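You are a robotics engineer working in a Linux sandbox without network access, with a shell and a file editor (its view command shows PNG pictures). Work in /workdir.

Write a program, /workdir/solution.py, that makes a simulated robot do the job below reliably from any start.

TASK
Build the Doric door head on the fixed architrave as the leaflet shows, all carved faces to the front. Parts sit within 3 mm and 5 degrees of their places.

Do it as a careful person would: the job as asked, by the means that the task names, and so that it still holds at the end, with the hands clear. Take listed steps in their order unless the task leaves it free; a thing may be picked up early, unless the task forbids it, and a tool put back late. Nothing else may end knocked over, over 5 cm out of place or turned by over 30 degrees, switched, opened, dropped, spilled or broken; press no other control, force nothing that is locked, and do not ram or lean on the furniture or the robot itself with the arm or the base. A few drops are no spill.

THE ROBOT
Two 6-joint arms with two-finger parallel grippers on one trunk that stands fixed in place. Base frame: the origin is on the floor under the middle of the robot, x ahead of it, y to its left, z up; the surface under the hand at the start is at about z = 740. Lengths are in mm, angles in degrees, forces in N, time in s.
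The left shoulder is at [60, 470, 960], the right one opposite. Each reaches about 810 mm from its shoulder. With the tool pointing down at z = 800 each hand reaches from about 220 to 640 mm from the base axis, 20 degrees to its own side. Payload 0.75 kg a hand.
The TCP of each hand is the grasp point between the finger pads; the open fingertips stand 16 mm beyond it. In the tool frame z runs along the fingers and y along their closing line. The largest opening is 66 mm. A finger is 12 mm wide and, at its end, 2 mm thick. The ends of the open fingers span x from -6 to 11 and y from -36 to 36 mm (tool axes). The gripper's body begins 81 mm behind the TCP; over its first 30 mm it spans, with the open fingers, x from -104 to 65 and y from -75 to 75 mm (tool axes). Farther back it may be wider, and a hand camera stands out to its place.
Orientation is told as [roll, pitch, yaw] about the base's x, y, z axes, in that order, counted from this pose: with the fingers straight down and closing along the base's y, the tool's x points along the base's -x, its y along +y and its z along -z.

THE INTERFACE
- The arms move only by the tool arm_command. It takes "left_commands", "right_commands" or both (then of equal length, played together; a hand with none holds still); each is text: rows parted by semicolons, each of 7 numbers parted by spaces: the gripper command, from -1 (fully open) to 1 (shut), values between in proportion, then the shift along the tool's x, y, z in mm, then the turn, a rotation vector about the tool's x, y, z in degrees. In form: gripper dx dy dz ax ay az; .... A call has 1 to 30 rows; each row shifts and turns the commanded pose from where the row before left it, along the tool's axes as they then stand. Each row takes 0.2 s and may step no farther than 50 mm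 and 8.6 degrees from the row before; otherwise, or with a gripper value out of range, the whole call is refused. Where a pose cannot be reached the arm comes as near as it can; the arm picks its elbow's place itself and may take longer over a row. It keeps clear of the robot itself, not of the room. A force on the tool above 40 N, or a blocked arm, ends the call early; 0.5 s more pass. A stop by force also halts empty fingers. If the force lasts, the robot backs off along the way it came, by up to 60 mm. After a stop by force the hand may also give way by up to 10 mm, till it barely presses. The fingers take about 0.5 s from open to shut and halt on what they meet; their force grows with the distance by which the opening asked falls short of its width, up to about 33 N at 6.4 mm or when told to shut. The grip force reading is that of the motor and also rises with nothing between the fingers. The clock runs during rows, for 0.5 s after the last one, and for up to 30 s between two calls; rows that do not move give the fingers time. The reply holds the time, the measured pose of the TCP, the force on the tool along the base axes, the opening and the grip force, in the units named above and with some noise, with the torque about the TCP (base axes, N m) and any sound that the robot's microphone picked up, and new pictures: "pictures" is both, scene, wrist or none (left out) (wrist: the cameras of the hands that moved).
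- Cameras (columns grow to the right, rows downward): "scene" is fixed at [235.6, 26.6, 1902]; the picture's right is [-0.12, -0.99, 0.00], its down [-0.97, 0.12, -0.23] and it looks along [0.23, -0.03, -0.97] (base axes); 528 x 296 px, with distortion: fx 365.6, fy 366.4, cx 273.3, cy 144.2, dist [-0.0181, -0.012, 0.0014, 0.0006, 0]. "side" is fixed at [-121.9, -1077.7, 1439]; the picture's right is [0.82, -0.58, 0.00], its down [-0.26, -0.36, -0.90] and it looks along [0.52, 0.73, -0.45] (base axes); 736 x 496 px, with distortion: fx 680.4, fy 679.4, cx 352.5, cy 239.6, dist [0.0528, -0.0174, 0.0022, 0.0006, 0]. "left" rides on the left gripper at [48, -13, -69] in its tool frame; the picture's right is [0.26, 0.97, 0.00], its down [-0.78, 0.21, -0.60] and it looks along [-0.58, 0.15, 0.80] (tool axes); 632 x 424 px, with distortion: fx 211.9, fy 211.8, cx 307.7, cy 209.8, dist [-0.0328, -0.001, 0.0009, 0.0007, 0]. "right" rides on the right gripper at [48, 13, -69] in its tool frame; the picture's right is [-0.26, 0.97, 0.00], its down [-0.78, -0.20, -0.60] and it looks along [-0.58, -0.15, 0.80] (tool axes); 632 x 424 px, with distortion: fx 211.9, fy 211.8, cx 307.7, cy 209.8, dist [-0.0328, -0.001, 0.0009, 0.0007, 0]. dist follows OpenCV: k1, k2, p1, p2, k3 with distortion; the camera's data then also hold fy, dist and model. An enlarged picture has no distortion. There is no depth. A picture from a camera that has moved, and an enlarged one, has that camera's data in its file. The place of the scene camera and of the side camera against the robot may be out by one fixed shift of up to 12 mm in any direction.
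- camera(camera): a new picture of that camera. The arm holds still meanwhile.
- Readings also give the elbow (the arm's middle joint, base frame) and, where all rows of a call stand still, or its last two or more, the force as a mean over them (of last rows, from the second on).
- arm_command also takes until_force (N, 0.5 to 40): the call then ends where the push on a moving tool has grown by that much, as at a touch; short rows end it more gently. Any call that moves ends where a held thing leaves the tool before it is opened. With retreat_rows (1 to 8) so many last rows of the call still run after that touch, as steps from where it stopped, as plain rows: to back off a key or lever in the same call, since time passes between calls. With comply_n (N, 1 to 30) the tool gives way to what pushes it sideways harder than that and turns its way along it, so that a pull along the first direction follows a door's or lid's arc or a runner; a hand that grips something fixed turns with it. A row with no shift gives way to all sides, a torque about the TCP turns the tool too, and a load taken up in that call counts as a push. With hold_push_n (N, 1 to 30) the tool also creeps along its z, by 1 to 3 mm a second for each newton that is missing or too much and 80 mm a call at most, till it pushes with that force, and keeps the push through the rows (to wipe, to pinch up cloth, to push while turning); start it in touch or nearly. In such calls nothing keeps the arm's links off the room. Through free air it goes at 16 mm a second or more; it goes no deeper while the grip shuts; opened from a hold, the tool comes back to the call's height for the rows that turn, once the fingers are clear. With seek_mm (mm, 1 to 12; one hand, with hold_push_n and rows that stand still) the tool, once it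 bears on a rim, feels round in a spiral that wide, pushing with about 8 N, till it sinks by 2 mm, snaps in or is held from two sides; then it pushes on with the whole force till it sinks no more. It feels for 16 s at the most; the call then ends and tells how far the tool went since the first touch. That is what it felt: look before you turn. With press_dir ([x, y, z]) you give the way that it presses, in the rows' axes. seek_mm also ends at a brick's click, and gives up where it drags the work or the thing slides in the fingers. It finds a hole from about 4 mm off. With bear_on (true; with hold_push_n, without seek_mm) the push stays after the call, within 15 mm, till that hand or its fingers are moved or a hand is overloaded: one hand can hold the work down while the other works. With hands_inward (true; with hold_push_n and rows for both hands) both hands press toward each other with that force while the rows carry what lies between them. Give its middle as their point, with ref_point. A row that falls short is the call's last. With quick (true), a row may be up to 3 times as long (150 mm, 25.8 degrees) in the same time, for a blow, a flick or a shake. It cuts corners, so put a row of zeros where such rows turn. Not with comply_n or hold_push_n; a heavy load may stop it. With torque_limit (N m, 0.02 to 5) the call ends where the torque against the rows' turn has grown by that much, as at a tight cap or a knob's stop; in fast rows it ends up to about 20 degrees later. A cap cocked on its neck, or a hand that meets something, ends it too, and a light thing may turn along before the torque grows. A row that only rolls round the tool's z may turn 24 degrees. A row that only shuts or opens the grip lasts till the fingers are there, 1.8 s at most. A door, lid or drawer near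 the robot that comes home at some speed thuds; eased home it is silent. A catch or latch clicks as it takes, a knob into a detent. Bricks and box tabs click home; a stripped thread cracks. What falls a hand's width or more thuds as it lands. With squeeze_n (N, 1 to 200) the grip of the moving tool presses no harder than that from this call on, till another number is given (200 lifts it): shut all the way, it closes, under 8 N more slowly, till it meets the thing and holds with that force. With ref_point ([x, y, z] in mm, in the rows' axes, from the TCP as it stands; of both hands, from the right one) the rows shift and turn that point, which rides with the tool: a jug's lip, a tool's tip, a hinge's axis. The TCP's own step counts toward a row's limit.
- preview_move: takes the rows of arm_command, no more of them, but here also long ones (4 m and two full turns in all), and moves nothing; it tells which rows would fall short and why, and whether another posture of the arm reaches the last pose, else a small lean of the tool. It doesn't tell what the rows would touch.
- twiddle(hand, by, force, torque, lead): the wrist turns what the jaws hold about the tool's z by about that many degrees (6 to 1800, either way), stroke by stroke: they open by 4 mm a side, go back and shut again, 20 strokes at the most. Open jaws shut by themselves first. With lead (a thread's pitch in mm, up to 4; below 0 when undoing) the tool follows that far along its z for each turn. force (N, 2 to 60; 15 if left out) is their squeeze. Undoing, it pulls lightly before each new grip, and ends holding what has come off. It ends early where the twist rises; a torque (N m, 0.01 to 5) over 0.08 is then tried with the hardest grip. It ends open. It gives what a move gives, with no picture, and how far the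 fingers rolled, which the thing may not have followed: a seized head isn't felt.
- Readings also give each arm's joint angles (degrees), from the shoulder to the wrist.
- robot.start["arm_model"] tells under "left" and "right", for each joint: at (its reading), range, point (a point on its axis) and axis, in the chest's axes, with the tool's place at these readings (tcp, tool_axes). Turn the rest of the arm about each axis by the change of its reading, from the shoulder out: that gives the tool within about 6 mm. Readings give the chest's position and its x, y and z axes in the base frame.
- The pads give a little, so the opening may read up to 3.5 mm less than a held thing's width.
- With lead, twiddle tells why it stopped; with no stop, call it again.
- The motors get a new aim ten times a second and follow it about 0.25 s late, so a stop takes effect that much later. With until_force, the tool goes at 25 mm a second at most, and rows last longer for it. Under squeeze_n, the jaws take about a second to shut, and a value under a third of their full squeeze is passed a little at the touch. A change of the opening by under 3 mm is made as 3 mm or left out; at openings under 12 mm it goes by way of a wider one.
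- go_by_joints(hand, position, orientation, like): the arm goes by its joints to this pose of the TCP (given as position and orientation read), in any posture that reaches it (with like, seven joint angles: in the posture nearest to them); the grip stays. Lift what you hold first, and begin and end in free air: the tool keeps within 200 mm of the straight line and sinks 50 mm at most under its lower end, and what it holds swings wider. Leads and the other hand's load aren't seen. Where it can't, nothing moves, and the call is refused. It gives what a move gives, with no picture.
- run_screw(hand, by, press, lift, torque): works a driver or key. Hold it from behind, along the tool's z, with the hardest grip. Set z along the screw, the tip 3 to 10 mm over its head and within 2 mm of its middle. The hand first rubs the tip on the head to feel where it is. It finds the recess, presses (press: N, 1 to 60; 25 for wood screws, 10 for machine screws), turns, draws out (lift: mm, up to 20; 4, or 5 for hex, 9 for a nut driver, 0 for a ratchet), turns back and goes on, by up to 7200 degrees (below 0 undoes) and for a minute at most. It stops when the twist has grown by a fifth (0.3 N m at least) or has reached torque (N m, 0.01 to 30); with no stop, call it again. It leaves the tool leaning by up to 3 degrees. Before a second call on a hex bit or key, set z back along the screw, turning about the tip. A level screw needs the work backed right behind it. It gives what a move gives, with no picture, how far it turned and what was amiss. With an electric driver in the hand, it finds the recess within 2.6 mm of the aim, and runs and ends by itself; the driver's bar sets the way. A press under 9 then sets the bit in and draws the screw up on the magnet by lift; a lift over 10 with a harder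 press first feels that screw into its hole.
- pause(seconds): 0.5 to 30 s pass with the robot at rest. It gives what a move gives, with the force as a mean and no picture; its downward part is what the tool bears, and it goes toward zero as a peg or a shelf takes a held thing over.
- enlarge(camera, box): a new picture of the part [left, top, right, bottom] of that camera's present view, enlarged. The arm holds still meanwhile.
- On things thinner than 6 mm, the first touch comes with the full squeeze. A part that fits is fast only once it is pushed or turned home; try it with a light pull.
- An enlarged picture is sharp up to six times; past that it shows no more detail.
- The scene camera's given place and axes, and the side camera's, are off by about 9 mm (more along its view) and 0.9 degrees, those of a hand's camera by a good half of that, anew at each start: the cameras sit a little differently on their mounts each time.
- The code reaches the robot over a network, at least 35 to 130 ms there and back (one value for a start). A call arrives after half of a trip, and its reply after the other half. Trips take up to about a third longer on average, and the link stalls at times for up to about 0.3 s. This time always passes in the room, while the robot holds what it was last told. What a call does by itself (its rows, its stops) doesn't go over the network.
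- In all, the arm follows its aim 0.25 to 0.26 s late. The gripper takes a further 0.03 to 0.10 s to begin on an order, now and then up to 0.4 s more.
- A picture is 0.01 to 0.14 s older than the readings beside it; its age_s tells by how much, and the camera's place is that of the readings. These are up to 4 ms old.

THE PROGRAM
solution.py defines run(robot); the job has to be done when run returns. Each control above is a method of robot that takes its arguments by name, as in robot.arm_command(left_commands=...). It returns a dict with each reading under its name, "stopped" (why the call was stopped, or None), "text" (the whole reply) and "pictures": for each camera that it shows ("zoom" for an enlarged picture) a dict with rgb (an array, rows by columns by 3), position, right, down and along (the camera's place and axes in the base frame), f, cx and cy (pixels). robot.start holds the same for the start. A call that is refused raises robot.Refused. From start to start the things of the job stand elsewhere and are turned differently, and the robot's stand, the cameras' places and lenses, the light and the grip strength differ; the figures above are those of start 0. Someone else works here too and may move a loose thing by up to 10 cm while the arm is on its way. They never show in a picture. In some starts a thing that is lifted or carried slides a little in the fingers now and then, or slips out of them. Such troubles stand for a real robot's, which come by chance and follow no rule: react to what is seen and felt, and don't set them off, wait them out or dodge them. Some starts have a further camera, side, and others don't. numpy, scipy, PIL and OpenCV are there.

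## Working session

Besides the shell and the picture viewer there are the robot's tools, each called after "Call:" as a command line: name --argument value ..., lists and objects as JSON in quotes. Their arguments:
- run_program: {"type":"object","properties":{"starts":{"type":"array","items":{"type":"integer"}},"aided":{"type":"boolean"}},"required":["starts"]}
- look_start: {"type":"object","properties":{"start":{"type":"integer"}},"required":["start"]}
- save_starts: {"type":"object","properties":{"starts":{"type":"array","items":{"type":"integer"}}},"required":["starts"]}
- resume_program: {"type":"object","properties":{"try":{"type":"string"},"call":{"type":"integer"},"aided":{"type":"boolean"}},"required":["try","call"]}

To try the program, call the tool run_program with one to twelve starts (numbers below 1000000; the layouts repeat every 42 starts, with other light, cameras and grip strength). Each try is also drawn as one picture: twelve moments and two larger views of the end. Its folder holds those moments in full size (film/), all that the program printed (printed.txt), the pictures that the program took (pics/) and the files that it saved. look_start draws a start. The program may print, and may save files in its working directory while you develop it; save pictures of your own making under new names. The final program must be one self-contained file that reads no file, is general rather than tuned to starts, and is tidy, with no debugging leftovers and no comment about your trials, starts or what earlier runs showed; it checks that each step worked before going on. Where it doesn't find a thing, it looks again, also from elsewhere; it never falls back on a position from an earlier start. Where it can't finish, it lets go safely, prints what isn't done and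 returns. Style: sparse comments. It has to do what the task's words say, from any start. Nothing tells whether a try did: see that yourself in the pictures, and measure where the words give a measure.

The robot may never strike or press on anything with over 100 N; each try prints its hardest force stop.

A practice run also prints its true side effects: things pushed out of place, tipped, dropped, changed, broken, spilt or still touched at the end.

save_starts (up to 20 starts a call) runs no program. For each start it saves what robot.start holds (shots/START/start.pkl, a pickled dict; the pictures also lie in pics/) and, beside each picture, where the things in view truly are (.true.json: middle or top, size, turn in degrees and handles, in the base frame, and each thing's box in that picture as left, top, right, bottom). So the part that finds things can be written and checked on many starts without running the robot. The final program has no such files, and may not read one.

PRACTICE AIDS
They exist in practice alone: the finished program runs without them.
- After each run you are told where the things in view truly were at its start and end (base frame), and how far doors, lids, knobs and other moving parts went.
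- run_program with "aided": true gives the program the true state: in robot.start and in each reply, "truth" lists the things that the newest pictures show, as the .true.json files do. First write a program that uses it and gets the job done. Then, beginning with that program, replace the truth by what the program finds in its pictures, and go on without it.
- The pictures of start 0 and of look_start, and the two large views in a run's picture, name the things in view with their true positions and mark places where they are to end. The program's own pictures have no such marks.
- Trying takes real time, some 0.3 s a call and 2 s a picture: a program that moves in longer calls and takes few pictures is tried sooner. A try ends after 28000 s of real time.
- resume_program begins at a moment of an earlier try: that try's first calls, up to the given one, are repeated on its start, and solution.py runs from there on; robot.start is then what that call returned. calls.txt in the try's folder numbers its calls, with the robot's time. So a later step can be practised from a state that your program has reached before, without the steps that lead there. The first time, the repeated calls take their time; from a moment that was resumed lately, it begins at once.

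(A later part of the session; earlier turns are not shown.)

```bash
cd /workdir; cat src/vision.py src/arms.py src/notes.py
```

```text
from shapes import *


# ---------------------------------------------------------------- fitting the models to edges in pictures

def sample(image, where):
    where = where.astype('f4')
    return cv2.remap(image, where[..., 0], where[..., 1], cv2.INTER_LINEAR, borderMode=cv2.BORDER_REPLICATE)


def camera_pose(data):
    u, _, v = np.linalg.svd(np.array([data['right'], data['down'], data['along']]).T)
    return pose(u @ v, data['position'])


class Picture:
    def __init__(self, data):
        self.rgb, self.given = data['rgb'], camera_pose(data)
        self.size = np.array(self.rgb.shape[1::-1])
        self.f, self.c = vec(data['f'], data.get('fy', data['f'])), vec(data['cx'], data['cy'])
        self.dist = np.zeros(5) if data.get('dist') is None else np.array(data['dist'], float)
        self.tone = cv2.GaussianBlur(np.sqrt(self.rgb.astype('f4') + 6), (0, 0), 0.8)
        self.gx, self.gy = (cv2.Scharr(self.tone, -1, a, b, scale=1 / 32) for a, b in ((1, 0), (0, 1)))
        self.red = 2 * np.log(self.tone[..., 0] / self.tone[..., 1])
        self.grain = max(0.025, float(np.median(norm(self.gx[::3, ::3]))))

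    def project(self, Q):
        x, y = (Q[:, :2] / np.maximum(Q[:, 2:], 1.0)).T
        k1, k2, p1, p2, k3 = self.dist
        r = np.minimum(x * x + y * y, 1.3 * norm(self.c / self.f) ** 2)
        g = 1 + r * (k1 + r * (k2 + r * k3))
        return np.c_[x * g + 2 * p1 * x * y + p2 * (r + 2 * x * x), y * g + p1 * (r + 2 * y * y) + 2 * p2 * x * y] * self.f + self.c

    def inside(self, uv, border=3):
        return ((uv > border) & (uv < self.size - 1 - border)).all(1)


class Outline:
    """The edge points of some bodies that a picture should show."""

    def __init__(self, pic, C, bodies, others, spacing=4.0, most=400):
        self.pic, eye, parts = pic, C[:3, 3], []
        for k, b in enumerate(bodies):
            s, M = b.shape, inv(C) @ b.T
            Q = apply(M, s.P)
            uv = pic.project(Q)
            step = norm(pic.project(Q + s.tangent @ M[:3, :3].T) - uv)
            view = s.P - inv(M)[:3, 3]
            rim = (view * s.face1).sum(1) * (view * s.face2).sum(1) < 0
            ok = (Q[:, 2] > 8) & pic.inside(uv) & (rim | ~s.smooth) & (step * Q[:, 2] > 0.15 * pic.f[0])
            share = step * s.share
            i = np.flatnonzero(ok & (s.lot < share / max(spacing, share[ok].sum() / (2.5 * most))))
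            parts.append((np.full(len(i), k), s.P[i], s.tangent[i], apply(b.T, s.P[i]), s.tangent[i] @ b.T[:3, :3].T))
        who, P, tangent, X, t = (np.concatenate(c) for c in zip(*parts))
        rays, everything = unit(X - eye), list(bodies) + list(others)
        ok = cast(everything, eye, rays)[0] > norm(X - eye) - 0.4
        aside = unit(np.cross(t[ok], rays[ok])) * 2.5 / pic.f[0]
        sides = cast(everything, eye, np.vstack([rays[ok] - aside, rays[ok] + aside]))[1].reshape(2, -1)
        clear = (sides != ROBOT).all(0)
        ok[ok], sides = clear, sides[:, clear]
        self.who, self.P, self.tangent = who[ok], P[ok], tangent[ok]
        self.known, self.step = (sides != UNKNOWN).all(0), REDNESS[sides[1]] - REDNESS[sides[0]]
        self.place(C, bodies)

    def place(self, C, bodies):
        T = (inv(C) @ np.array([b.T for b in bodies]))[self.who]
        self.Q = np.einsum('nij,nj->ni', T[:, :3, :3], self.P) + T[:, :3, 3]
        self.uv = self.pic.project(self.Q)
        t = self.pic.project(self.Q + 0.1 * np.einsum('nij,nj->ni', T[:, :3, :3], self.tangent)) - self.uv
        self.normal = np.c_[t[:, 1], -t[:, 0]] / (norm(t)[:, None] + 1e-12)

    def search(self, reach):
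        """The best few picture edges across each point, and how well they suit it."""
        pic, n = self.pic, self.normal
        s = np.arange(-reach - 2, reach + 3)
        line = self.uv[:, None] + s[None, :, None] * n[:, None]
        t = 1.5 * np.c_[-n[:, 1], n[:, 0]][:, None]
        gx, gy = (sum(sample(g, line + k * t) for k in (-1, 0, 1)) / 3 for g in (pic.gx, pic.gy))
        nx, ny = n[:, 0, None, None], n[:, 1, None, None]
        across, along, red = norm(gx * nx + gy * ny), norm(gy * nx - gx * ny), sample(pic.red, line)
        a, m, b = across[:, 1:-3], across[:, 2:-2], across[:, 3:-1]
        peak = (m >= a) & (m > b) & (m > 2 * along[:, 2:-2]) & (m > 2 * pic.grain)
        miss = (red[:, 4:] - red[:, :-4] - self.step[:, None]) / (0.11 + 0.3 * np.abs(self.step[:, None]))
        suits = np.where(self.known[:, None], 0.15 + 0.85 * np.exp(-0.5 * miss ** 2), 0.6)
        worth = peak * suits * m / (m + 5 * pic.grain)
        where = s[2:-2] + peak * 0.5 * (a - b) / np.minimum(a - 2 * m + b, -1e-9)
        top = np.argsort(-worth, 1)[:, :4]
        self.worth = np.take_along_axis(worth, top, 1)
        self.found = self.uv[:, None] + np.take_along_axis(where, top, 1)[..., None] * n[:, None]
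        # parallel model edges close by compete for the same picture edge
        j = cKDTree(self.uv).query(self.uv, list(range(1, min(len(n), 12) + 1)))[1]
        to = self.uv[j] - self.uv[:, None]
        off = (to * n[:, None]).sum(2)
        beside = (np.abs((n[j] * n[:, None]).sum(2)) > 0.985) & (norm(to) < 20)
        self.rivals = np.c_[np.where(beside & (off < -0.5), off, -99).max(1), np.where(beside & (off > 0.5), off, 99).min(1)]

    def match(self, sigma):
        """Each point's distance to its edge and that match's weight."""
        d = ((self.found - self.uv[:, None]) * self.normal[:, None]).sum(2)
        near = np.exp(-0.5 * (d / sigma) ** 2)
        rivals = np.exp(-0.5 * ((d[..., None] - self.rivals[:, None]) / sigma) ** 2).sum(2)
        p = self.worth * near
        own = p * near / (near + rivals + 1e-12)
        self.fit = p.max(1)
        return (own * d).sum(1) / (own.sum(1) + 1e-9), own.sum(1) / (p.sum(1) + 0.15)

    def pull(self):
        """Pixels along the normal per mm of motion, in the camera's axes."""
        n = self.normal * self.pic.f / self.Q[:, 2:]
        return np.c_[n, -(n * self.Q[:, :2]).sum(1) / self.Q[:, 2]]


class Fit:
    """Fits a camera's pose and those of some bodies to pictures taken from one place.

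    `camera` and the values of `priors` are an expected pose and its covariance; bodies without one stay put.
    """

    def __init__(self, pics, C, camera, bodies, priors, others=(), sigmas=(2.5, 1.6, 1.0, 0.8), most=400):
        self.C, self.bodies = C, [b.moved(b.T) for b in bodies]
        for turn, sigma in enumerate(sigmas):
            if turn in (0, len(sigmas) // 2):
                self.outlines = [Outline(p, self.C, self.bodies, others, 4.0, most) for p in pics]
                self.outlines = [o for o in self.outlines if len(o.who)]
            for o in self.outlines:
                o.search(int(2.5 * sigma + 2))
            for _ in range(4):
                self.improve(sigma, camera, [priors.get(b) for b in bodies])
        count, hits = np.zeros(len(bodies)), np.zeros(len(bodies))
        for o in self.outlines:
            o.match(0.9)
            count += np.bincount(o.who, minlength=len(bodies))
            hits += np.bincount(o.who, o.fit, len(bodies))
        self.score, self.support = hits.sum() / max(count.sum(), 1), hits.sum() - 0.2 * count.sum()
        self.T, self.count = {b: c.T for b, c in zip(bodies, self.bodies)}, dict(zip(bodies, count))
        self.scores = dict(zip(bodies, hits / np.maximum(count, 1)))

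    def improve(self, sigma, camera, priors):
        free = [k for k, prior in enumerate(priors) if prior]
        poses = [self.C] + [self.bodies[k].T for k in free]
        middles = np.array([b.middle for b in self.bodies])
        pivots = [self.C[:3, 3]] + [middles[k] for k in free]
        H, g = np.zeros((6 * len(poses),) * 2), np.zeros(6 * len(poses))
        for o in self.outlines:
            d, w = o.match(sigma)
            pull, X = o.pull() @ self.C[:3, :3].T, apply(self.C, o.Q)
            own = np.c_[pull, np.cross(X - middles[o.who], pull) * RAD]
            J = np.hstack([-np.c_[pull, np.cross(X - pivots[0], pull) * RAD]] + [own * (o.who == k)[:, None] for k in free])
            w = w / (2 * max(sigma, 1.0)) ** 2
            H += J.T @ (J * w[:, None])
            g += J.T @ (w * d)
        for i, (expected, cov) in enumerate([camera or (self.C, 1e-12 * np.eye(6))] + [priors[k] for k in free]):
            block, W = slice(6 * i, 6 * i + 6), np.linalg.inv(cov)
            H[block, block] += W
            g[block] -= W @ offset(poses[i], expected, pivots[i])
        self.cov = np.linalg.inv(H)
        poses = [nudge(T, d, about) for T, d, about in zip(poses, 1.2 * (self.cov @ g).reshape(-1, 6), pivots)]
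        self.C = poses[0]
        for k, T in zip(free, poses[1:]):
            self.bodies[k].T = T
        for o in self.outlines:
            o.place(self.C, self.bodies)


def edge_maps(pic, blur, small):
    """Per edge direction: how much of an edge, and of a step in redness, lies near each pixel."""
    xx, xy, yy = ((a * b).sum(2) for a, b in ((pic.gx, pic.gx), (pic.gx, pic.gy), (pic.gy, pic.gy)))
    red_x, red_y = (cv2.Sobel(pic.red, -1, a, b, scale=1 / 8) for a, b in ((1, 0), (0, 1)))
    maps = []
    for w in np.arange(8, dtype='f4') * np.float32(np.pi / 8):
        c, s = np.cos(w), np.sin(w)
        power = np.maximum(c * c * xx + 2 * c * s * xy + s * s * yy, 0)
        facing = np.square(np.square(power / (xx + yy + 1e-9)))
        both = np.dstack([facing * power / (power + (6 * pic.grain) ** 2), facing * (c * red_x + s * red_y)])
        both = cv2.resize(both, None, fx=1 / small, fy=1 / small, interpolation=cv2.INTER_AREA)
        edge, step = cv2.split(cv2.GaussianBlur(both, (0, 0), blur / small) * blur)
        maps.append(np.dstack([edge - cv2.blur(edge, (int(8 * blur / small) | 1,) * 2), np.clip(2.5 * step, -0.6, 0.6)]))
    return np.array(maps)


def rough_poses(pic, C, bodies, others, reach, rolls, backs, blur=3.0, keep=4):
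    """Camera poses, panned by up to `reach` pixels, from which the bodies would look as pictured."""
    o = Outline(pic, C, bodies, others, 5.0, 120)
    if len(o.who) < 12:
        return []
    small = 2
    maps = edge_maps(pic, blur, small)
    some = np.random.default_rng(0).permutation(len(o.who))[:450]
    angle = np.round(np.arctan2(o.normal[some, 1], o.normal[some, 0]) / np.pi * 8).astype(int) % 16
    step = (o.step * o.known)[some] * np.where(angle < 8, 1, -1)
    Q, uv = o.Q[some], o.uv[some]
    z = unit(np.median(Q, 0))
    x = unit(np.cross([0, 1, 0], z))
    axes = np.array([x, np.cross(z, x), z])
    slopes = [(pic.project(Q @ rot(0.1 * a).T) - uv) * 10 for a in axes] + [pic.project(Q + z) - uv]
    g = np.arange(-int(reach / blur), int(reach / blur) + 1) * blur / pic.f[0] / RAD
    pans = np.array([p for p in product(g, g) if np.hypot(*p) <= 1.05 * g[-1]])
    panned = (pans[:, :1, None] * slopes[0] + pans[:, 1:, None] * slopes[1]).astype('f4') / small
    h, w = maps.shape[1:3]
    found = []
    for roll, back in product(rolls, backs):
        u, v = (panned + ((uv + roll * slopes[2] + back * slopes[3] + 0.5) / small).astype('f4')).astype('i4').transpose(2, 0, 1)
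        seen = (u >= 0) & (u < w) & (v >= 0) & (v < h)
        got = maps.reshape(-1, 2)[np.where(seen, (angle % 8 * h + v) * w + u, 0)]
        score = ((got[..., 0] + 3 * got[..., 1] * step) * seen).mean(1)
        found += [(score[i], *pans[i], roll, back) for i in np.argsort(-score)[:40]]
    best = []
    for f in np.array(sorted(found, reverse=True)):
        if len(best) < keep and all(norm(f[1:3] - other[1:3]) * RAD * pic.f[0] > 2.2 * blur for other in best):
            best.append(f)
    return [C @ inv(pose(rot(f[1:4] @ axes), f[4] * z)) for f in best]
from vision import *
from notes import *


# ---------------------------------------------------------------- the arms: calibration and control

PAD = vec(2, 0, 8)


class Setback(Exception):
    """A step didn't work; the state has to be looked at afresh."""


class Arm:
    """One arm. Its true tool pose is base * chain(readings + offsets), learnt from what its camera sees."""
    OPEN = 66.0
    FRICTION = vec(0.13, 0.84, 0.32, 0.18, 0.12, 0.11)
    # joint offsets, camera mount, base, and joint errors that hold only near one posture
    DOUBT = np.r_[1.2, 1.2, 1.2, 2, 2, 2.5, [5] * 3, [0.5] * 3, 16, 16, 2, 0.3, 0.3, 1, 0.05, 0.08, 0.1, 0.12, 0.12, 0.12]

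    def __init__(self, name, start):
        self.name, self.side = name, 1 if name == 'left' else -1
        self.chain = Chain(vec(*start['arm_model'][name]['point'][1]) + np.round(start['chest position']))
        self.x, self.cov = np.zeros(24), np.diag(self.DOUBT ** 2)
        self.opening, self.known_aim, self.parked, self.calibrated = self.OPEN, False, False, False
        self.held = self.hold = self.release = None
        self.q = self.aim = None
        self.read(start)
        self.lens = inv(self.chain.tool(self.q)) @ camera_pose(start['pictures'][name])
        self.aim, self.bias, self.heading = self.q.copy(), np.zeros(6), np.zeros(6)

    def read(self, reply):
        roll, pitch, yaw = reply[self.name + '_orientation']
        q = self.chain.joints(pose(rz(yaw) @ ry(pitch) @ rx(roll) @ DOWN, reply[self.name + '_position']))
        if self.q is not None:
            self.forget(np.exp(-(np.abs(q - self.q).max() / 25) ** 2))
        self.q, self.gap, self.angles = q, reply[self.name + '_finger_gap'], reply[self.name + '_joint angles']

    def forget(self, keep):
        scale = np.r_[np.ones(18), np.full(6, keep)]
        self.x, self.cov = self.x * scale, self.cov * np.outer(scale, scale) + np.diag((1 - scale ** 2) * self.DOUBT ** 2)

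    def base(self):
        return nudge(np.eye(4), self.x[12:18], self.chain.shoulder)

    def tool(self, q=None):
        return self.base() @ self.chain.tool((self.q if q is None else q) + self.x[:6] + self.x[18:])

    def joints(self, T):
        return self.chain.joints(inv(self.base()) @ T) - self.x[:6] - self.x[18:]

    def mount(self):
        return nudge(self.lens, self.x[6:12], self.lens[:3, 3])

    def expect(self, q):
        """The camera's pose at these readings, its covariance and its slope against the calibration."""
        T = self.tool(q)
        C = T @ self.mount()
        J = self.chain.jacobian(q + self.x[:6], apply(inv(self.base()), C[:3, 3]))
        base = np.eye(6)
        base[:3, 3:] = np.cross(np.eye(3), C[:3, 3] - self.chain.shoulder).T * RAD
        H = np.hstack([J, np.kron(np.eye(2), T[:3, :3]), base, J])
        return C, H @ self.cov @ H.T + spread(0.15, 0.05), H

    def learn(self, q, seen, seen_cov):
        C, S, H = self.expect(q)
        gain = self.cov @ H.T @ np.linalg.inv(S)
        change = gain @ offset(seen, C, C[:3, 3])
        self.x = self.x + change
        self.cov = self.cov - gain @ (S - seen_cov) @ gain.T + np.diag((0.04 * change) ** 2 + (0.002 * self.DOUBT) ** 2)

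    def sag(self, q):
        _, points, _ = self.chain.frames(q)
        elbow, wrist = norm((points[2:4] - points[0])[:, :2])
        return vec(0, -0.0013 * elbow - 0.0018 * wrist, -0.0017 * (wrist - elbow), 0, 0, 0)

    def lead(self, path):
        """The aims that draw the joints along a path against their friction."""
        aims, last = [], self.q.copy()
        for q in path:
            moves = np.abs(q - last) > 0.02
            self.heading = np.where(moves, np.sign(q - last), self.heading)
            last = np.where(moves, q, last)
            aims.append(q + self.bias + self.sag(q) + self.heading * self.FRICTION)
        return aims

    def note_lag(self, share):
        """Whatever a joint trails its aim by, beyond its sag and friction, is put down to bias."""
        self.bias = self.bias + share * (self.aim - self.q - self.sag(self.q) - self.heading * self.FRICTION - self.bias)

    def correction(self, error, about, weights):
        """Joint changes for a small error; joints that would have to turn round are left out where they can be."""
        J, e = weights @ self.chain.jacobian(self.q, about), weights @ error
        best = (e @ e, np.zeros(6))
        for used in product((0, 1), repeat=6):
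            A = J * used
            d = np.linalg.solve(A.T @ A + 0.3 * np.eye(6), A.T @ e)
            slop = (0.03 + 0.15 * self.FRICTION * (d * self.heading < 0)) * norm(A, 0)
            cost = norm(A @ d - e) ** 2 + slop @ slop
            if cost < best[0]:
                best = (cost, d)
        return best[1]

    def rows(self, aims):
        rows, T = [], self.chain.tool(self.aim)
        for aim in aims:
            step = inv(T) @ self.chain.tool(aim)
            T = T @ step
            rows.append(' '.join('%.4f' % v for v in (1 - 2 * self.opening / self.OPEN, *step[:3, 3], *rotvec(step[:3, :3]))))
        return ';'.join(rows)


class Arms:
    def __init__(self, robot):
        self.robot = robot
        self.both = [Arm(name, robot.start) for name in ('left', 'right')]

    def read(self, reply):
        for arm in self.both:
            arm.read(reply)
            if arm.held:
                arm.held.T = arm.tool() @ arm.hold
        return reply

    def take_aim(self, arm):
        """Makes the robot's commanded pose a known one again; for free air only."""
        if not arm.known_aim:
            aim = arm.q + arm.sag(arm.q)
            T = arm.chain.tool(aim)
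            R = T[:3, :3] @ DOWN
            turns = vec(np.arctan2(R[2, 1], R[2, 2]), -np.arcsin(R[2, 0]), np.arctan2(R[1, 0], R[0, 0])) / RAD
            try:
                self.read(self.robot.go_by_joints(hand=arm.name, position=T[:3, 3].tolist(), orientation=turns.tolist(),
                                                  like=list(arm.angles)))
            except self.robot.Refused:
                return
            arm.aim, arm.bias, arm.heading, arm.known_aim = aim, np.zeros(6), np.zeros(6), True

    def send(self, aims, rest=1, **options):
        """Plays equally long lists of joint aims, cut into rows that the robot takes."""
        paths = {arm: [arm.aim] for arm in aims}
        for step in zip(*aims.values()):
            n = 1
            for (arm, path), aim in zip(paths.items(), step):
                mm, deg = apart(arm.chain.tool(path[-1]), arm.chain.tool(aim))
                n = max(n, int(max(mm / 44, deg / 7.8, np.abs(aim - path[-1]).max() / 12)) + 1)
            for path, aim in zip(paths.values(), step):
                path += list(np.linspace(path[-1], aim, n + 1)[1:])
        paths = {arm: path[1:] + path[-1:] * rest for arm, path in paths.items()}
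        for i in range(0, max(map(len, paths.values())), 30):
            rows = {arm.name + '_commands': arm.rows(path[i:i + 30]) for arm, path in paths.items()}
            reply = self.read(self.robot.arm_command(**rows, **options))
            for arm, path in paths.items():
                arm.aim = path[i:i + 30][-1]
            if reply['stopped']:
                for arm in paths:
                    arm.aim, arm.bias, arm.known_aim = arm.q + arm.sag(arm.q), np.zeros(6), False
                raise Setback('a move was stopped: %s' % reply['stopped'])
            if any(arm.held and arm.gap < 12 for arm in paths):
                raise Setback('a part has slipped out')

    def follow(self, paths, rest=1, learn=1.0):
        self.send({arm: arm.lead(path) for arm, path in paths.items()}, rest)
        for arm in paths:
            arm.note_lag(learn)

    def glide(self, goals, step=12.0, **options):
        """Moves the tools along straight lines."""
        n = max(int(max(mm / step, deg / 6)) + 1 for mm, deg in (apart(arm.tool(), T) for arm, T in goals.items()))
        self.follow({arm: [arm.joints(blend(arm.tool(), T, (i + 1) / n)) for i in range(n)] for arm, T in goals.items()}, **options)

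    def settle(self, goals, slack, turn, axes=None, points=None, tries=4):
        """Brings the tools to their goals within `slack` mm along the axes; tells by how many times that it missed."""
        for attempt in range(tries + 1):
            paths, worst = {}, 0
            for arm, T in goals.items():
                weights = np.kron(np.eye(2), (T[:3, :3] if axes is None else axes).T) / np.r_[slack, [turn] * 3][:, None]
                about = apply(arm.tool(), points[arm] if points else PAD)
                error = offset(T, arm.tool(), about)
                note('   settle', arm.name[0], error, np.abs(weights @ error).max())  #D
                worst = max(worst, np.abs(weights @ error).max())
                if np.abs(weights @ error).max() > 1:
                    paths[arm] = [arm.q + 0.85 * arm.correction(error, about, weights)]
            if not paths or attempt == tries:
                return worst
            self.follow(paths)

    def grip(self, openings, wait=2):
        for arm, mm in openings.items():
            arm.opening = float(np.clip(mm, 0, arm.OPEN))
        self.send({arm: [arm.aim] for arm in openings}, wait)
import numpy as np,time
np.set_printoptions(suppress=True,precision=1,linewidth=200)
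LOG={}
def note(*a):
    if 'f' in LOG: print(*[round(float(x),2) if isinstance(x,(float,np.floating)) else x for x in a],file=LOG['f'],flush=True)
def keep(*a,**k):
    if 'keep' in LOG: LOG['keep'](*a,**k)
```

```bash
cd /workdir; cat src/overhead.py src/planning.py
```

```text
from arms import *


# ---------------------------------------------------------------- the view from above

FAR_X, LEFT_Y, DEPTH = 1040, 700, 900


def overhead(robot, fix):
    """Enlarged scene pictures, stitched into a view straight down with one pixel to the millimetre."""
    data = robot.camera(camera='scene')['pictures']['scene']
    wide = Picture(data)
    C = fix @ wide.given
    x, y, height = C[:3, 3] - TABLE_Z * UP
    axes = np.array([[0, -1, 0], [-1, 0, 0], [0, 0, -1.0]])
    K = np.array([[height, 0, LEFT_Y - y], [0, height, FAR_X - x], [0, 0, 1]])
    spots = np.array(list(product(range(200, 961, 20), range(-580, 581, 20), (TABLE_Z, TABLE_Z + 80))))
    uv = wide.project(apply(inv(C), spots))
    uv = uv[wide.inside(uv, 0)]
    tile, first = wide.size / 4, uv.min(0)
    views = [data]
    for cell in np.unique((uv - first) // (0.93 * tile), axis=0):
        corner = np.clip(first + 0.93 * tile * cell - 2, 0, wide.size - tile).astype(int)
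        views.append(robot.enlarge(camera='scene', box=[*corner.tolist(), *(corner + tile).astype(int).tolist()])['pictures']['zoom'])
    rgb = np.zeros((DEPTH, 2 * LEFT_Y, 3), np.uint8)
    for v in views:
        k = np.array([[v['f'], 0, v['cx']], [0, v.get('fy', v['f']), v['cy']], [0, 0, 1]])
        warp = K @ axes @ (fix @ camera_pose(v))[:3, :3] @ np.linalg.inv(k)
        layer = cv2.warpPerspective(v['rgb'], warp, rgb.shape[1::-1], flags=cv2.INTER_CUBIC, borderMode=cv2.BORDER_REPLICATE)
        covers = cv2.warpPerspective(v['rgb'][..., 0] | 1, warp, rgb.shape[1::-1], flags=cv2.INTER_NEAREST) > 0
        gain = np.median((rgb[covers][::50] + 1.0) / (layer[covers][::50] + 1.0), 0) if v is not data and covers.any() else 0.8
        rgb[covers] = np.clip(layer[covers] * gain, 1, 255)
    return Picture(dict(rgb=rgb, f=height, cx=K[0, 2], cy=K[1, 2], position=C[:3, 3], right=axes[0], down=axes[1], along=axes[2]))


RESTS = [np.eye(3), rx(90), rx(-90), rx(180), ry(90), ry(-90)]
TINTS = dict(leaflet=(0.06, 0.9), architrave=(0.08, 0.36), corona=(0.08, 0.3), band=(0.08, 0.3), crown=(0.3, 0.9),
             triglyph=(0.28, 0.9), panel=(0.07, 0.29), dentil=(0.24, 0.62))
LYING = spread((15, 15, 0.2), (0.2, 0.2, 15))


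def laid(shape, R, spot):
    """The pose of a part turned by R that rests with its middle over a spot."""
    p = spot - R @ shape.middle
    p[2] = spot[2] - (shape.corners @ R[2]).min()
    return pose(R, p)


class TopView:
    """Finds parts in the view from above by their tint and outline; it works at half size."""

    def __init__(self, pic, C):
        self.pic, self.C = pic, C
        self.red = cv2.resize(pic.red - np.median(pic.red[150:750, 200:1200]), None, fx=0.5, fy=0.5, interpolation=cv2.INTER_AREA)
        green = ((np.abs(self.red) < 0.055) & (pic.rgb[::2, ::2, 1] > 0)).astype('u1')
        _, labels, stats, _ = cv2.connectedComponentsWithStats(cv2.morphologyEx(green, cv2.MORPH_OPEN, np.ones((9, 9))))
        table = cv2.minAreaRect(hull2(np.argwhere(labels == 1 + stats[1:, 4].argmax())[:, ::-1]))
        self.spare = cv2.fillConvexPoly(np.zeros(green.shape, 'f4'), hull2(cv2.boxPoints(table)), 1)
        self.known = []

    def silhouette(self, body):
        uv = [(self.pic.project(apply(inv(self.C) @ body.T, piece)) - 0.5) / 2 for piece in body.shape.pieces]
        corner = np.floor(np.vstack(uv).min(0)).astype(int) - 3
        mask = np.zeros((np.ceil(np.vstack(uv).max(0)).astype(int) + 4 - corner)[::-1], 'u1')
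        for points in uv:
            cv2.fillConvexPoly(mask, hull2(8 * (points - corner)), 1, shift=3)
        return mask, corner

    def claim(self, body):
        mask, corner = self.silhouette(body)
        self.spare *= 1 - cv2.warpAffine(cv2.dilate(mask, np.ones((3, 3))), np.c_[np.eye(2), corner], self.spare.shape[::-1])
        self.known.append(body)

    def tint(self, kind):
        lo, hi = TINTS[kind]
        return np.clip(np.minimum(self.red - lo, hi - self.red) / 0.03, -1, 1) * self.spare

    def slide(self, body, tint, reach):
        """The best place for a body within `reach` mm, and how well its silhouette suits there."""
        mask, corner = self.silhouette(body)
        ring = cv2.dilate(mask, np.ones((5, 5))) - mask
        pattern, r = (mask / mask.sum() - 0.6 * ring / ring.sum()).astype('f4'), int(reach / 2)
        window = cv2.warpAffine(tint, np.c_[np.eye(2), r - corner], (mask.shape[1] + 2 * r, mask.shape[0] + 2 * r))
        _, score, _, (u, v) = cv2.minMaxLoc(cv2.matchTemplate(window, pattern, cv2.TM_CCORR))
        scale = 2 * (self.C[2, 3] - body.middle[2]) / self.pic.f[0]
        return score / 1.6, body.moved(at(scale * (r - v), scale * (r - u)) @ body.T)

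    def refine(self, body, tint):
        if body.kind == 'leaflet':
            return self.slide(body, tint, 6)
        fit = Fit([self.pic], self.C, None, [body], {body: (body.T, LYING)}, self.known, (4, 3, 2, 1.2, 0.8, 0.8), 200)
        body = body.moved(fit.T[body])
        return max(self.slide(body, tint, 3)[0], 0) * fit.score, body

    def explain(self, kind, blob, tint, rests):
        """The pose of that kind of part that suits a blob best."""
        shape = SHAPES[kind]
        depth = cv2.distanceTransform(blob.astype('u1'), cv2.DIST_L2, 3)
        core = np.argwhere(depth > 0.75 * depth.max())
        v, u = core[norm(core - core.mean(0)).argmin()]
        ray = unit(self.C[:3, :3] @ np.r_[(vec(2 * u, 2 * v) - self.pic.c) / self.pic.f, 1])
        spot = self.C[:3, 3] + ray * (TABLE_Z + shape.middle[2] - self.C[2, 3]) / ray[2]
        spot[2], size = TABLE_Z, norm(shape.hi - shape.lo)
        yaws = np.arange(-105, -74, 1.5) if kind in ('leaflet', 'architrave') else np.arange(0, 360, 2.5 if size > 200 else 12)
        tried = [self.slide(Body(kind, laid(shape, rz(yaw) @ R, spot)), tint, min(0.5 * size, 120)) for R in rests for yaw in yaws]
        tried.sort(key=lambda t: -t[0])
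        picked = []
        for score, body in tried:
            if score > max(0.2, tried[0][0] - 0.2) and all(apart(body.T, other.T)[1] > 28 for other in picked):
                picked.append(body)
        results = [self.refine(self.slide(body, tint, 10)[1], tint) for body in picked[:4 + 4 * len(rests)]]
        return max(((score * (1 if body.T[2, 2] > 0.9 else 0.9), body) for score, body in results), default=(0, None), key=lambda r: r[0])

    def find(self, kind, count, tumbled=False):
        """Up to `count` parts of a kind among what is not yet claimed."""
        sizes = np.sort(SHAPES[kind].hi - SHAPES[kind].lo)
        rests = RESTS[:1 if not tumbled else 4 if sizes[2] > 200 else 6]
        found, results = [], {}
        while len(found) < count:
            tint = self.tint(kind)
            _, labels, stats, _ = cv2.connectedComponentsWithStats(cv2.morphologyEx((tint > 0).astype('u1'), cv2.MORPH_OPEN, np.ones((4, 4))))
            blobs = {tuple(s): labels == i for i, s in enumerate(stats) if i and 4 * s[4] > 0.3 * sizes[0] * sizes[2 if sizes[2] > 200 else 1]}
            results = {key: results.get(key) or self.explain(kind, blob, tint, rests) for key, blob in blobs.items()}
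            score, body = max(results.values(), default=(0, None), key=lambda r: r[0])
            if score < 0.17:
                break
            note('  found', kind, score, body.middle, rotvec(body.T[:3, :3]))  #D
            self.claim(body)
            found.append(body)
            results = {key: r for key, r in results.items() if r[1] is None or norm(r[1].middle - body.middle) > 2 * sizes[2]}
        return found
from overhead import *


# ---------------------------------------------------------------- room for the hand

def lattice(xs, ys, zs):
    return np.array(list(product(xs, ys, zs)), float)


def finger_points():
    points = []
    for z in (16, 12, 8, 3, -3, -10, -18, -27, -36, -45, -58):
        s = min((16 - z) / 60, 1)
        xs = np.linspace(-4 - 24 * s, 10 + 18 * s, 3 + int(4 * s))
        points += [(x, 0, z) for x in xs] + [(x, 2 + 24 * s, z) for x in xs[::2]]
    return np.array(points)


FINGER, LENS = finger_points(), vec(48, 0, -69)
PALM = np.vstack([lattice(np.linspace(-36, 30, 6), np.linspace(-78, 78, 12), [-69]), lattice([-36, 30], np.linspace(-78, 78, 9), [-102]),
                  lattice([35, 48, 62], [-27, -13, 0, 13, 27], [-68, -80, -93]),
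                  lattice(np.linspace(-119, -59, 5), [-24, -8, 8, 24], [-87, -137]), lattice([-119], [-24, 0, 24], [-112]),
                  *(np.c_[circle(0, 0, 42, 10), np.full(10, z)] for z in (-125, -160, -200, -240))])


def hand_points(opening):
    one = FINGER + (0, opening / 2, 0)
    return np.vstack([one, one * (1, -1, 1), PALM])


class Obstacles:
    """Upright boxes over the footprints of things; all that lies under a top counts as solid."""

    def __init__(self, bodies, fixtures=()):
        rows = []
        for corners in [apply(b.T, piece) for b in bodies for piece in b.shape.pieces] + list(fixtures):
            (x, y), (a, b), turn = cv2.minAreaRect(corners[:, :2].astype('f4'))
            rows.append((x, y, a / 2, b / 2, np.cos(turn * RAD), np.sin(turn * RAD), corners[:, 2].max()))
        self.boxes = np.array(rows, 'f4').reshape(-1, 7)

    def plus(self, bodies):
        more = Obstacles(bodies)
        more.boxes = np.vstack([self.boxes, more.boxes])
        return more

    def clearance(self, P, most=30.0):
        """The least distance of each set of points (..., n, 3) from the boxes."""
        flat = P.reshape(-1, 3).astype('f4')
        best = np.full(len(flat), most, 'f4')
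        lo, hi = flat.min(0) - most, flat.max(0) + most
        for x, y, a, b, c, s, top in self.boxes:
            wx, wy = abs(c) * a + abs(s) * b, abs(s) * a + abs(c) * b
            if top > lo[2] and x + wx > lo[0] and x - wx < hi[0] and y + wy > lo[1] and y - wy < hi[1]:
                i = np.flatnonzero(flat[:, 2] < top + most)
                dx, dy, dz = flat[i, 0] - x, flat[i, 1] - y, flat[i, 2] - top
                d = np.array([np.abs(c * dx + s * dy) - a, np.abs(c * dy - s * dx) - b, dz])
                best[i] = np.minimum(best[i], np.sqrt((np.maximum(d, 0) ** 2).sum(0)) + np.minimum(d.max(0), 0))
        return best.reshape(P.shape[:-1]).min(-1)


# ---------------------------------------------------------------- grasps

def pinches(axis, width, centres, risk, angles, play=6.0, skews=(0,)):
    """Grasps that close along an axis of a part, with the pads at the centres, turned about that axis by the angles.

    With a skew the fingers come askew by so many degrees, and turn the standing part as they shut.
    """
    e, start = np.eye(3)[axis], -UP if axis < 2 else vec(0, 1, 0)
    rows = []
    for centre, angle, flip, skew in product(centres, angles, (1, -1), skews):
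        z = rot(angle * e) @ start
        T = pose(np.array([np.cross(flip * e, z), flip * e, z]).T, centre) @ at(*-PAD)
        rows.append((T, nudge(T, vec(0, 0, 0, 0, 0, skew), vec(*centre)), width, min(width + 2 * play, Arm.OPEN), risk + abs(skew) / 20))
    return rows


class Grasps:
    """Tool poses in a part's frame when holding and when taking it, with width, opening to come with, and risk."""

    def __init__(self, *groups):
        self.T, self.taking, self.width, self.opening, self.risk = (np.array(c, float) for c in zip(*sum(groups, [])))
        self.points = np.array([np.vstack([hand_points(opening), hand_points(width)[:2 * len(FINGER)]])
                                for opening, width in zip(self.opening, self.width)], 'f4')

    def distrust(self, g):
        P = apply(self.taking, PALM[::25])
        self.risk += 1.5 * np.exp(-(norm(P - P[g]).mean(1) / 30) ** 2)

    def blindness(self, shape):
        """The risk that comes of the camera's standing too steeply over the part to see its foot."""
        eye = apply(self.T, LENS[None])[:, 0]
        beside = np.maximum(eye - shape.hi, shape.lo - eye)[:, :2].max(1)
        return np.maximum(28 - np.arctan2(beside, eye[:, 2]) / RAD, 0) / 3

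    def costs(self, arm, body, obstacles, lift=0.0, least=1.1, taking=False):
        """How awkward each grasp is for a part that is also to be held `lift` mm higher."""
        tools = body.T @ (self.taking if taking else self.T)
        q = np.array([arm.joints(raised(tools, h)) for h in (0, lift)])
        usable = arm.chain.allows(q).all(0) & (tools[:, 2, 2] < -0.2)
        if taking and body.T[2, 2] < 0.9:
            usable &= (self.taking == self.T).all((1, 2))
        i = np.flatnonzero(usable)
        P = apply(tools[i].astype('f4'), self.points[i])
        above = P[..., 2].min(1, initial=np.inf) > TABLE_Z + least + 0.7
        i, P, cost = i[above], P[above], np.full(len(tools), np.inf)
        if len(i):
            q, (blades, palm, shut) = q[:, i], np.split(P, [2 * len(FINGER), -2 * len(FINGER)], 1)
            around = obstacles.plus([body])
            room = np.min([around.clearance(blades, 10), 0.6 * around.clearance(palm, 16), obstacles.clearance(shut, 10) + 1], 0)
            strain = (np.maximum(55 - q[..., 2].min(0), 0) / 12) ** 2 + np.maximum(25 - q[..., 4].min(0), 0) / 6
            strain += np.maximum(np.abs(q[0, :, 5]) - 110, 0) / 60 + np.maximum(np.abs(q[0, :, 3]) - 90, 0) / 30
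            cost[i] = np.where(room > least, self.risk[i] + strain + 1.5 * (1 + tools[i, 2, 2]) + 5 / np.maximum(room, 1), np.inf)
        return cost


def held_as(arm):
    return Grasps([(inv(arm.hold), inv(arm.hold), arm.gap, arm.release, 0)])


ROUND, TILTS = np.arange(0, 360, 10), np.arange(-60, 61, 5)
GRASPS = dict(
    triglyph=Grasps(pinches(0, 52, [(0, -7, 53), (0, 7, 53)], 0.3, ROUND), pinches(0, 52, [(0, 0, 33)], 0.6, ROUND),
                    pinches(1, 40, [(0, 0, 53), (0, 0, 33)], 0.3, ROUND), pinches(1, 40, [(-15, 0, 53), (15, 0, 53)], 0.6, TILTS)),
    panel=Grasps(pinches(1, 33, [(0, 0.6, 50)], 0.9, np.arange(-75, 76, 5)),
                 pinches(1, 33, [(x, 0.6, 42) for x in (-8, 0, 8)], 0.4, np.arange(-75, 76, 5)),
                 pinches(1, 33, [(0, 0.6, 32.5)], 0.6, ROUND),
                 pinches(1, 28.1, [(x, 3.05, 57.5) for x in (-23, 23)], 1.2, np.arange(-75, 76, 5), 8),
                 pinches(1, 33, [(0, 0.6, 42)], 1.0, (-60, -50, -40, -30, 30, 40, 50, 60), 16, (-45, -35, -25, -15, 15, 25, 35, 45)),
                 pinches(0, 61.1, [(0, 15, 32.5), (0, 17.5, 32.5), (0, -14, 32.5), (0, -15.8, 32.5)], 5.0, ROUND)),
    dentil=Grasps(pinches(0, 28, [(0, -13, 15)], 0, np.arange(-60, 66, 5), 5), pinches(0, 28, [(0, -4, 11)], 0.7, ROUND, 5),
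                  pinches(1, 28.1, [(0, -4.35, 15), (0, -4.35, 11)], 0.7, ROUND, 5),
                  pinches(2, 22.3, [(0, -7, 11.15), (0, -3, 11.15)], 0.7, ROUND, 5),
                  pinches(0, 28, [(0, -9, 14)], 2.5, TILTS[::2], 10, (-30, -15, 15, 30)),
                  pinches(1, 28.1, [(0, -4.35, 14)], 3.0, TILTS[::2], 10, (-30, -15, 15, 30))))


def board_grasps(kind, width, z):
    """For one hand near the middle, and for two at the ends, where the cameras had best look past the ends."""
    half = SHAPES[kind].hi[0]
    GRASPS[kind] = Grasps(*(pinches(1, width, [(x, 0, z)], (x / 20) ** 2, TILTS) for x in range(-45, 46, 15)))
    ends = Grasps(pinches(1, width, [(s * (half - d), 0, z) for s in (-1, 1) for d in (20, 35, 50)], 0, TILTS))
    ends.risk += np.maximum(half + 50 - np.abs(apply(ends.T, LENS[None])[:, 0, 0]), 0) / 15
    return ends


BOARDS = dict(band=board_grasps('band', 42, 26), corona=board_grasps('corona', 58, 13.5), crown=board_grasps('crown', 57.3, 20))


# ---------------------------------------------------------------- paths

def ease(t):
    t = np.clip(t, 0, 1)
    return t * t * (3 - 2 * t)


def lifted(arm, T, by):
    """The tool so much higher, and drawn in as far as its reach then demands."""
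    wrist = T[:3, 3] - T[:3, 2] * Chain.HAND - apply(arm.base(), arm.chain.shoulder)
    out = np.sqrt(max(max(norm(wrist), 585) ** 2 - (wrist[2] + by) ** 2, 1))
    return at(*wrist[:2] * min(out / norm(wrist[:2]) - 1, 0), by) @ T


STEPS = np.linspace(0, 1, 41)
ACROSS, ARCH = ease((STEPS - 0.12) / 0.76), ease(STEPS / 0.3) * ease((1 - STEPS) / 0.3)
HEIGHTS = (0, 15, 30, 50, 75, 100, 130, 165, 200)
BOWS = sorted(product(HEIGHTS, (0, 50, 110)), key=lambda b: b[0] + 1.5 * b[1])


def timed(arms, tools, P, obstacles, margin=1.0):
    """Joint paths through the tool poses, slow at both ends; None unless they are in reach and keep the points P clear."""
    q = np.array([arm.joints(T) for arm, T in zip(arms, tools)])
    jumps = np.abs(np.diff(q, axis=1)).max((0, 2))
    if jumps.max() > 25 or not arms[0].chain.allows(q[:, 4:-4], 8).all():
        return None
    room = np.minimum(obstacles.clearance(P), P[..., 2].min(1) - TABLE_Z)
    gone = [norm(P - P[i]).mean(1) for i in (0, -1)]
    need = np.minimum(20, np.minimum(room[0] + 0.15 * gone[0], room[-1] + 0.15 * gone[1]) - 2)
    if (room < np.minimum(need, margin * need)).any():
        return None
    # a stretched arm or a board's weight turns speed into readings of force
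    top_step = 22 if arms[0].held and arms[0].held.kind in BOARDS else 44
    top_turn = np.clip(0.12 * (q[:, 1:, 2].min(0) - 25), 2.5, 10)
    pace = np.maximum(norm(np.diff(P, axis=0)).max(1) / np.minimum(10 + 0.3 * np.minimum(*gone)[1:], top_step),
                      np.maximum(jumps / 10, np.abs(np.diff(q[..., :3], axis=1)).max((0, 2)) / top_turn))
    clock = np.r_[0, np.cumsum(pace + 1e-6)]
    ticks = np.linspace(0, clock[-1], int(clock[-1]) + 2)[1:]
    return {arm: list(np.array([np.interp(ticks, clock, joint) for joint in path.T]).T) for arm, path in zip(arms, q)}


def route(arm, start, end, obstacles, points, margin=1.0, bows=BOWS):
    """A joint path that bows up and back as little as it needs to keep the points (tool frame) clear; None if there is none."""
    by_joints = [arm.tool(start + k * (end - start)) for k in ACROSS]
    upright = [pose(blend(by_joints[0], by_joints[-1], k)[:3, :3], T[:3, 3]) for k, T in zip(ACROSS, by_joints)]
    ways = [by_joints] if not arm.held else [upright] if arm.held.kind in BOARDS else [upright, by_joints]
    for (height, back), plain in product(bows, ways):
        tools = np.array([lifted(arm, at(-back * h) @ T, height * h) for T, h in zip(plain, ARCH)])
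        paths = timed([arm], [tools], apply(tools, points), obstacles, margin)
        if paths:
            return paths[arm]
    return None


def shared_route(arms, goal, obstacles):
    """The same for a board that both hands hold."""
    body = arms[0].held
    points = np.vstack([body.shape.P[::12]] + [apply(inv(arm.hold), hand_points(arm.gap)) for arm in arms])
    starts = [arm.tool() @ arm.hold for arm in arms]
    lead = np.abs(goal[2, 3] - starts[0][2, 3]) * (ease(STEPS / 0.5) - ACROSS)[::1 if goal[2, 3] > starts[0][2, 3] else -1]
    for margin, height in product((1, 0.5), HEIGHTS):
        poses = [np.array([raised(blend(T, goal, k), h) for k, h in zip(ACROSS, lead + height * ARCH)]) for T in starts]
        paths = timed(arms, [T @ inv(arm.hold) for arm, T in zip(arms, poses)], apply(poses[0], points), obstacles, margin)
        if paths:
            return paths
    return None
```

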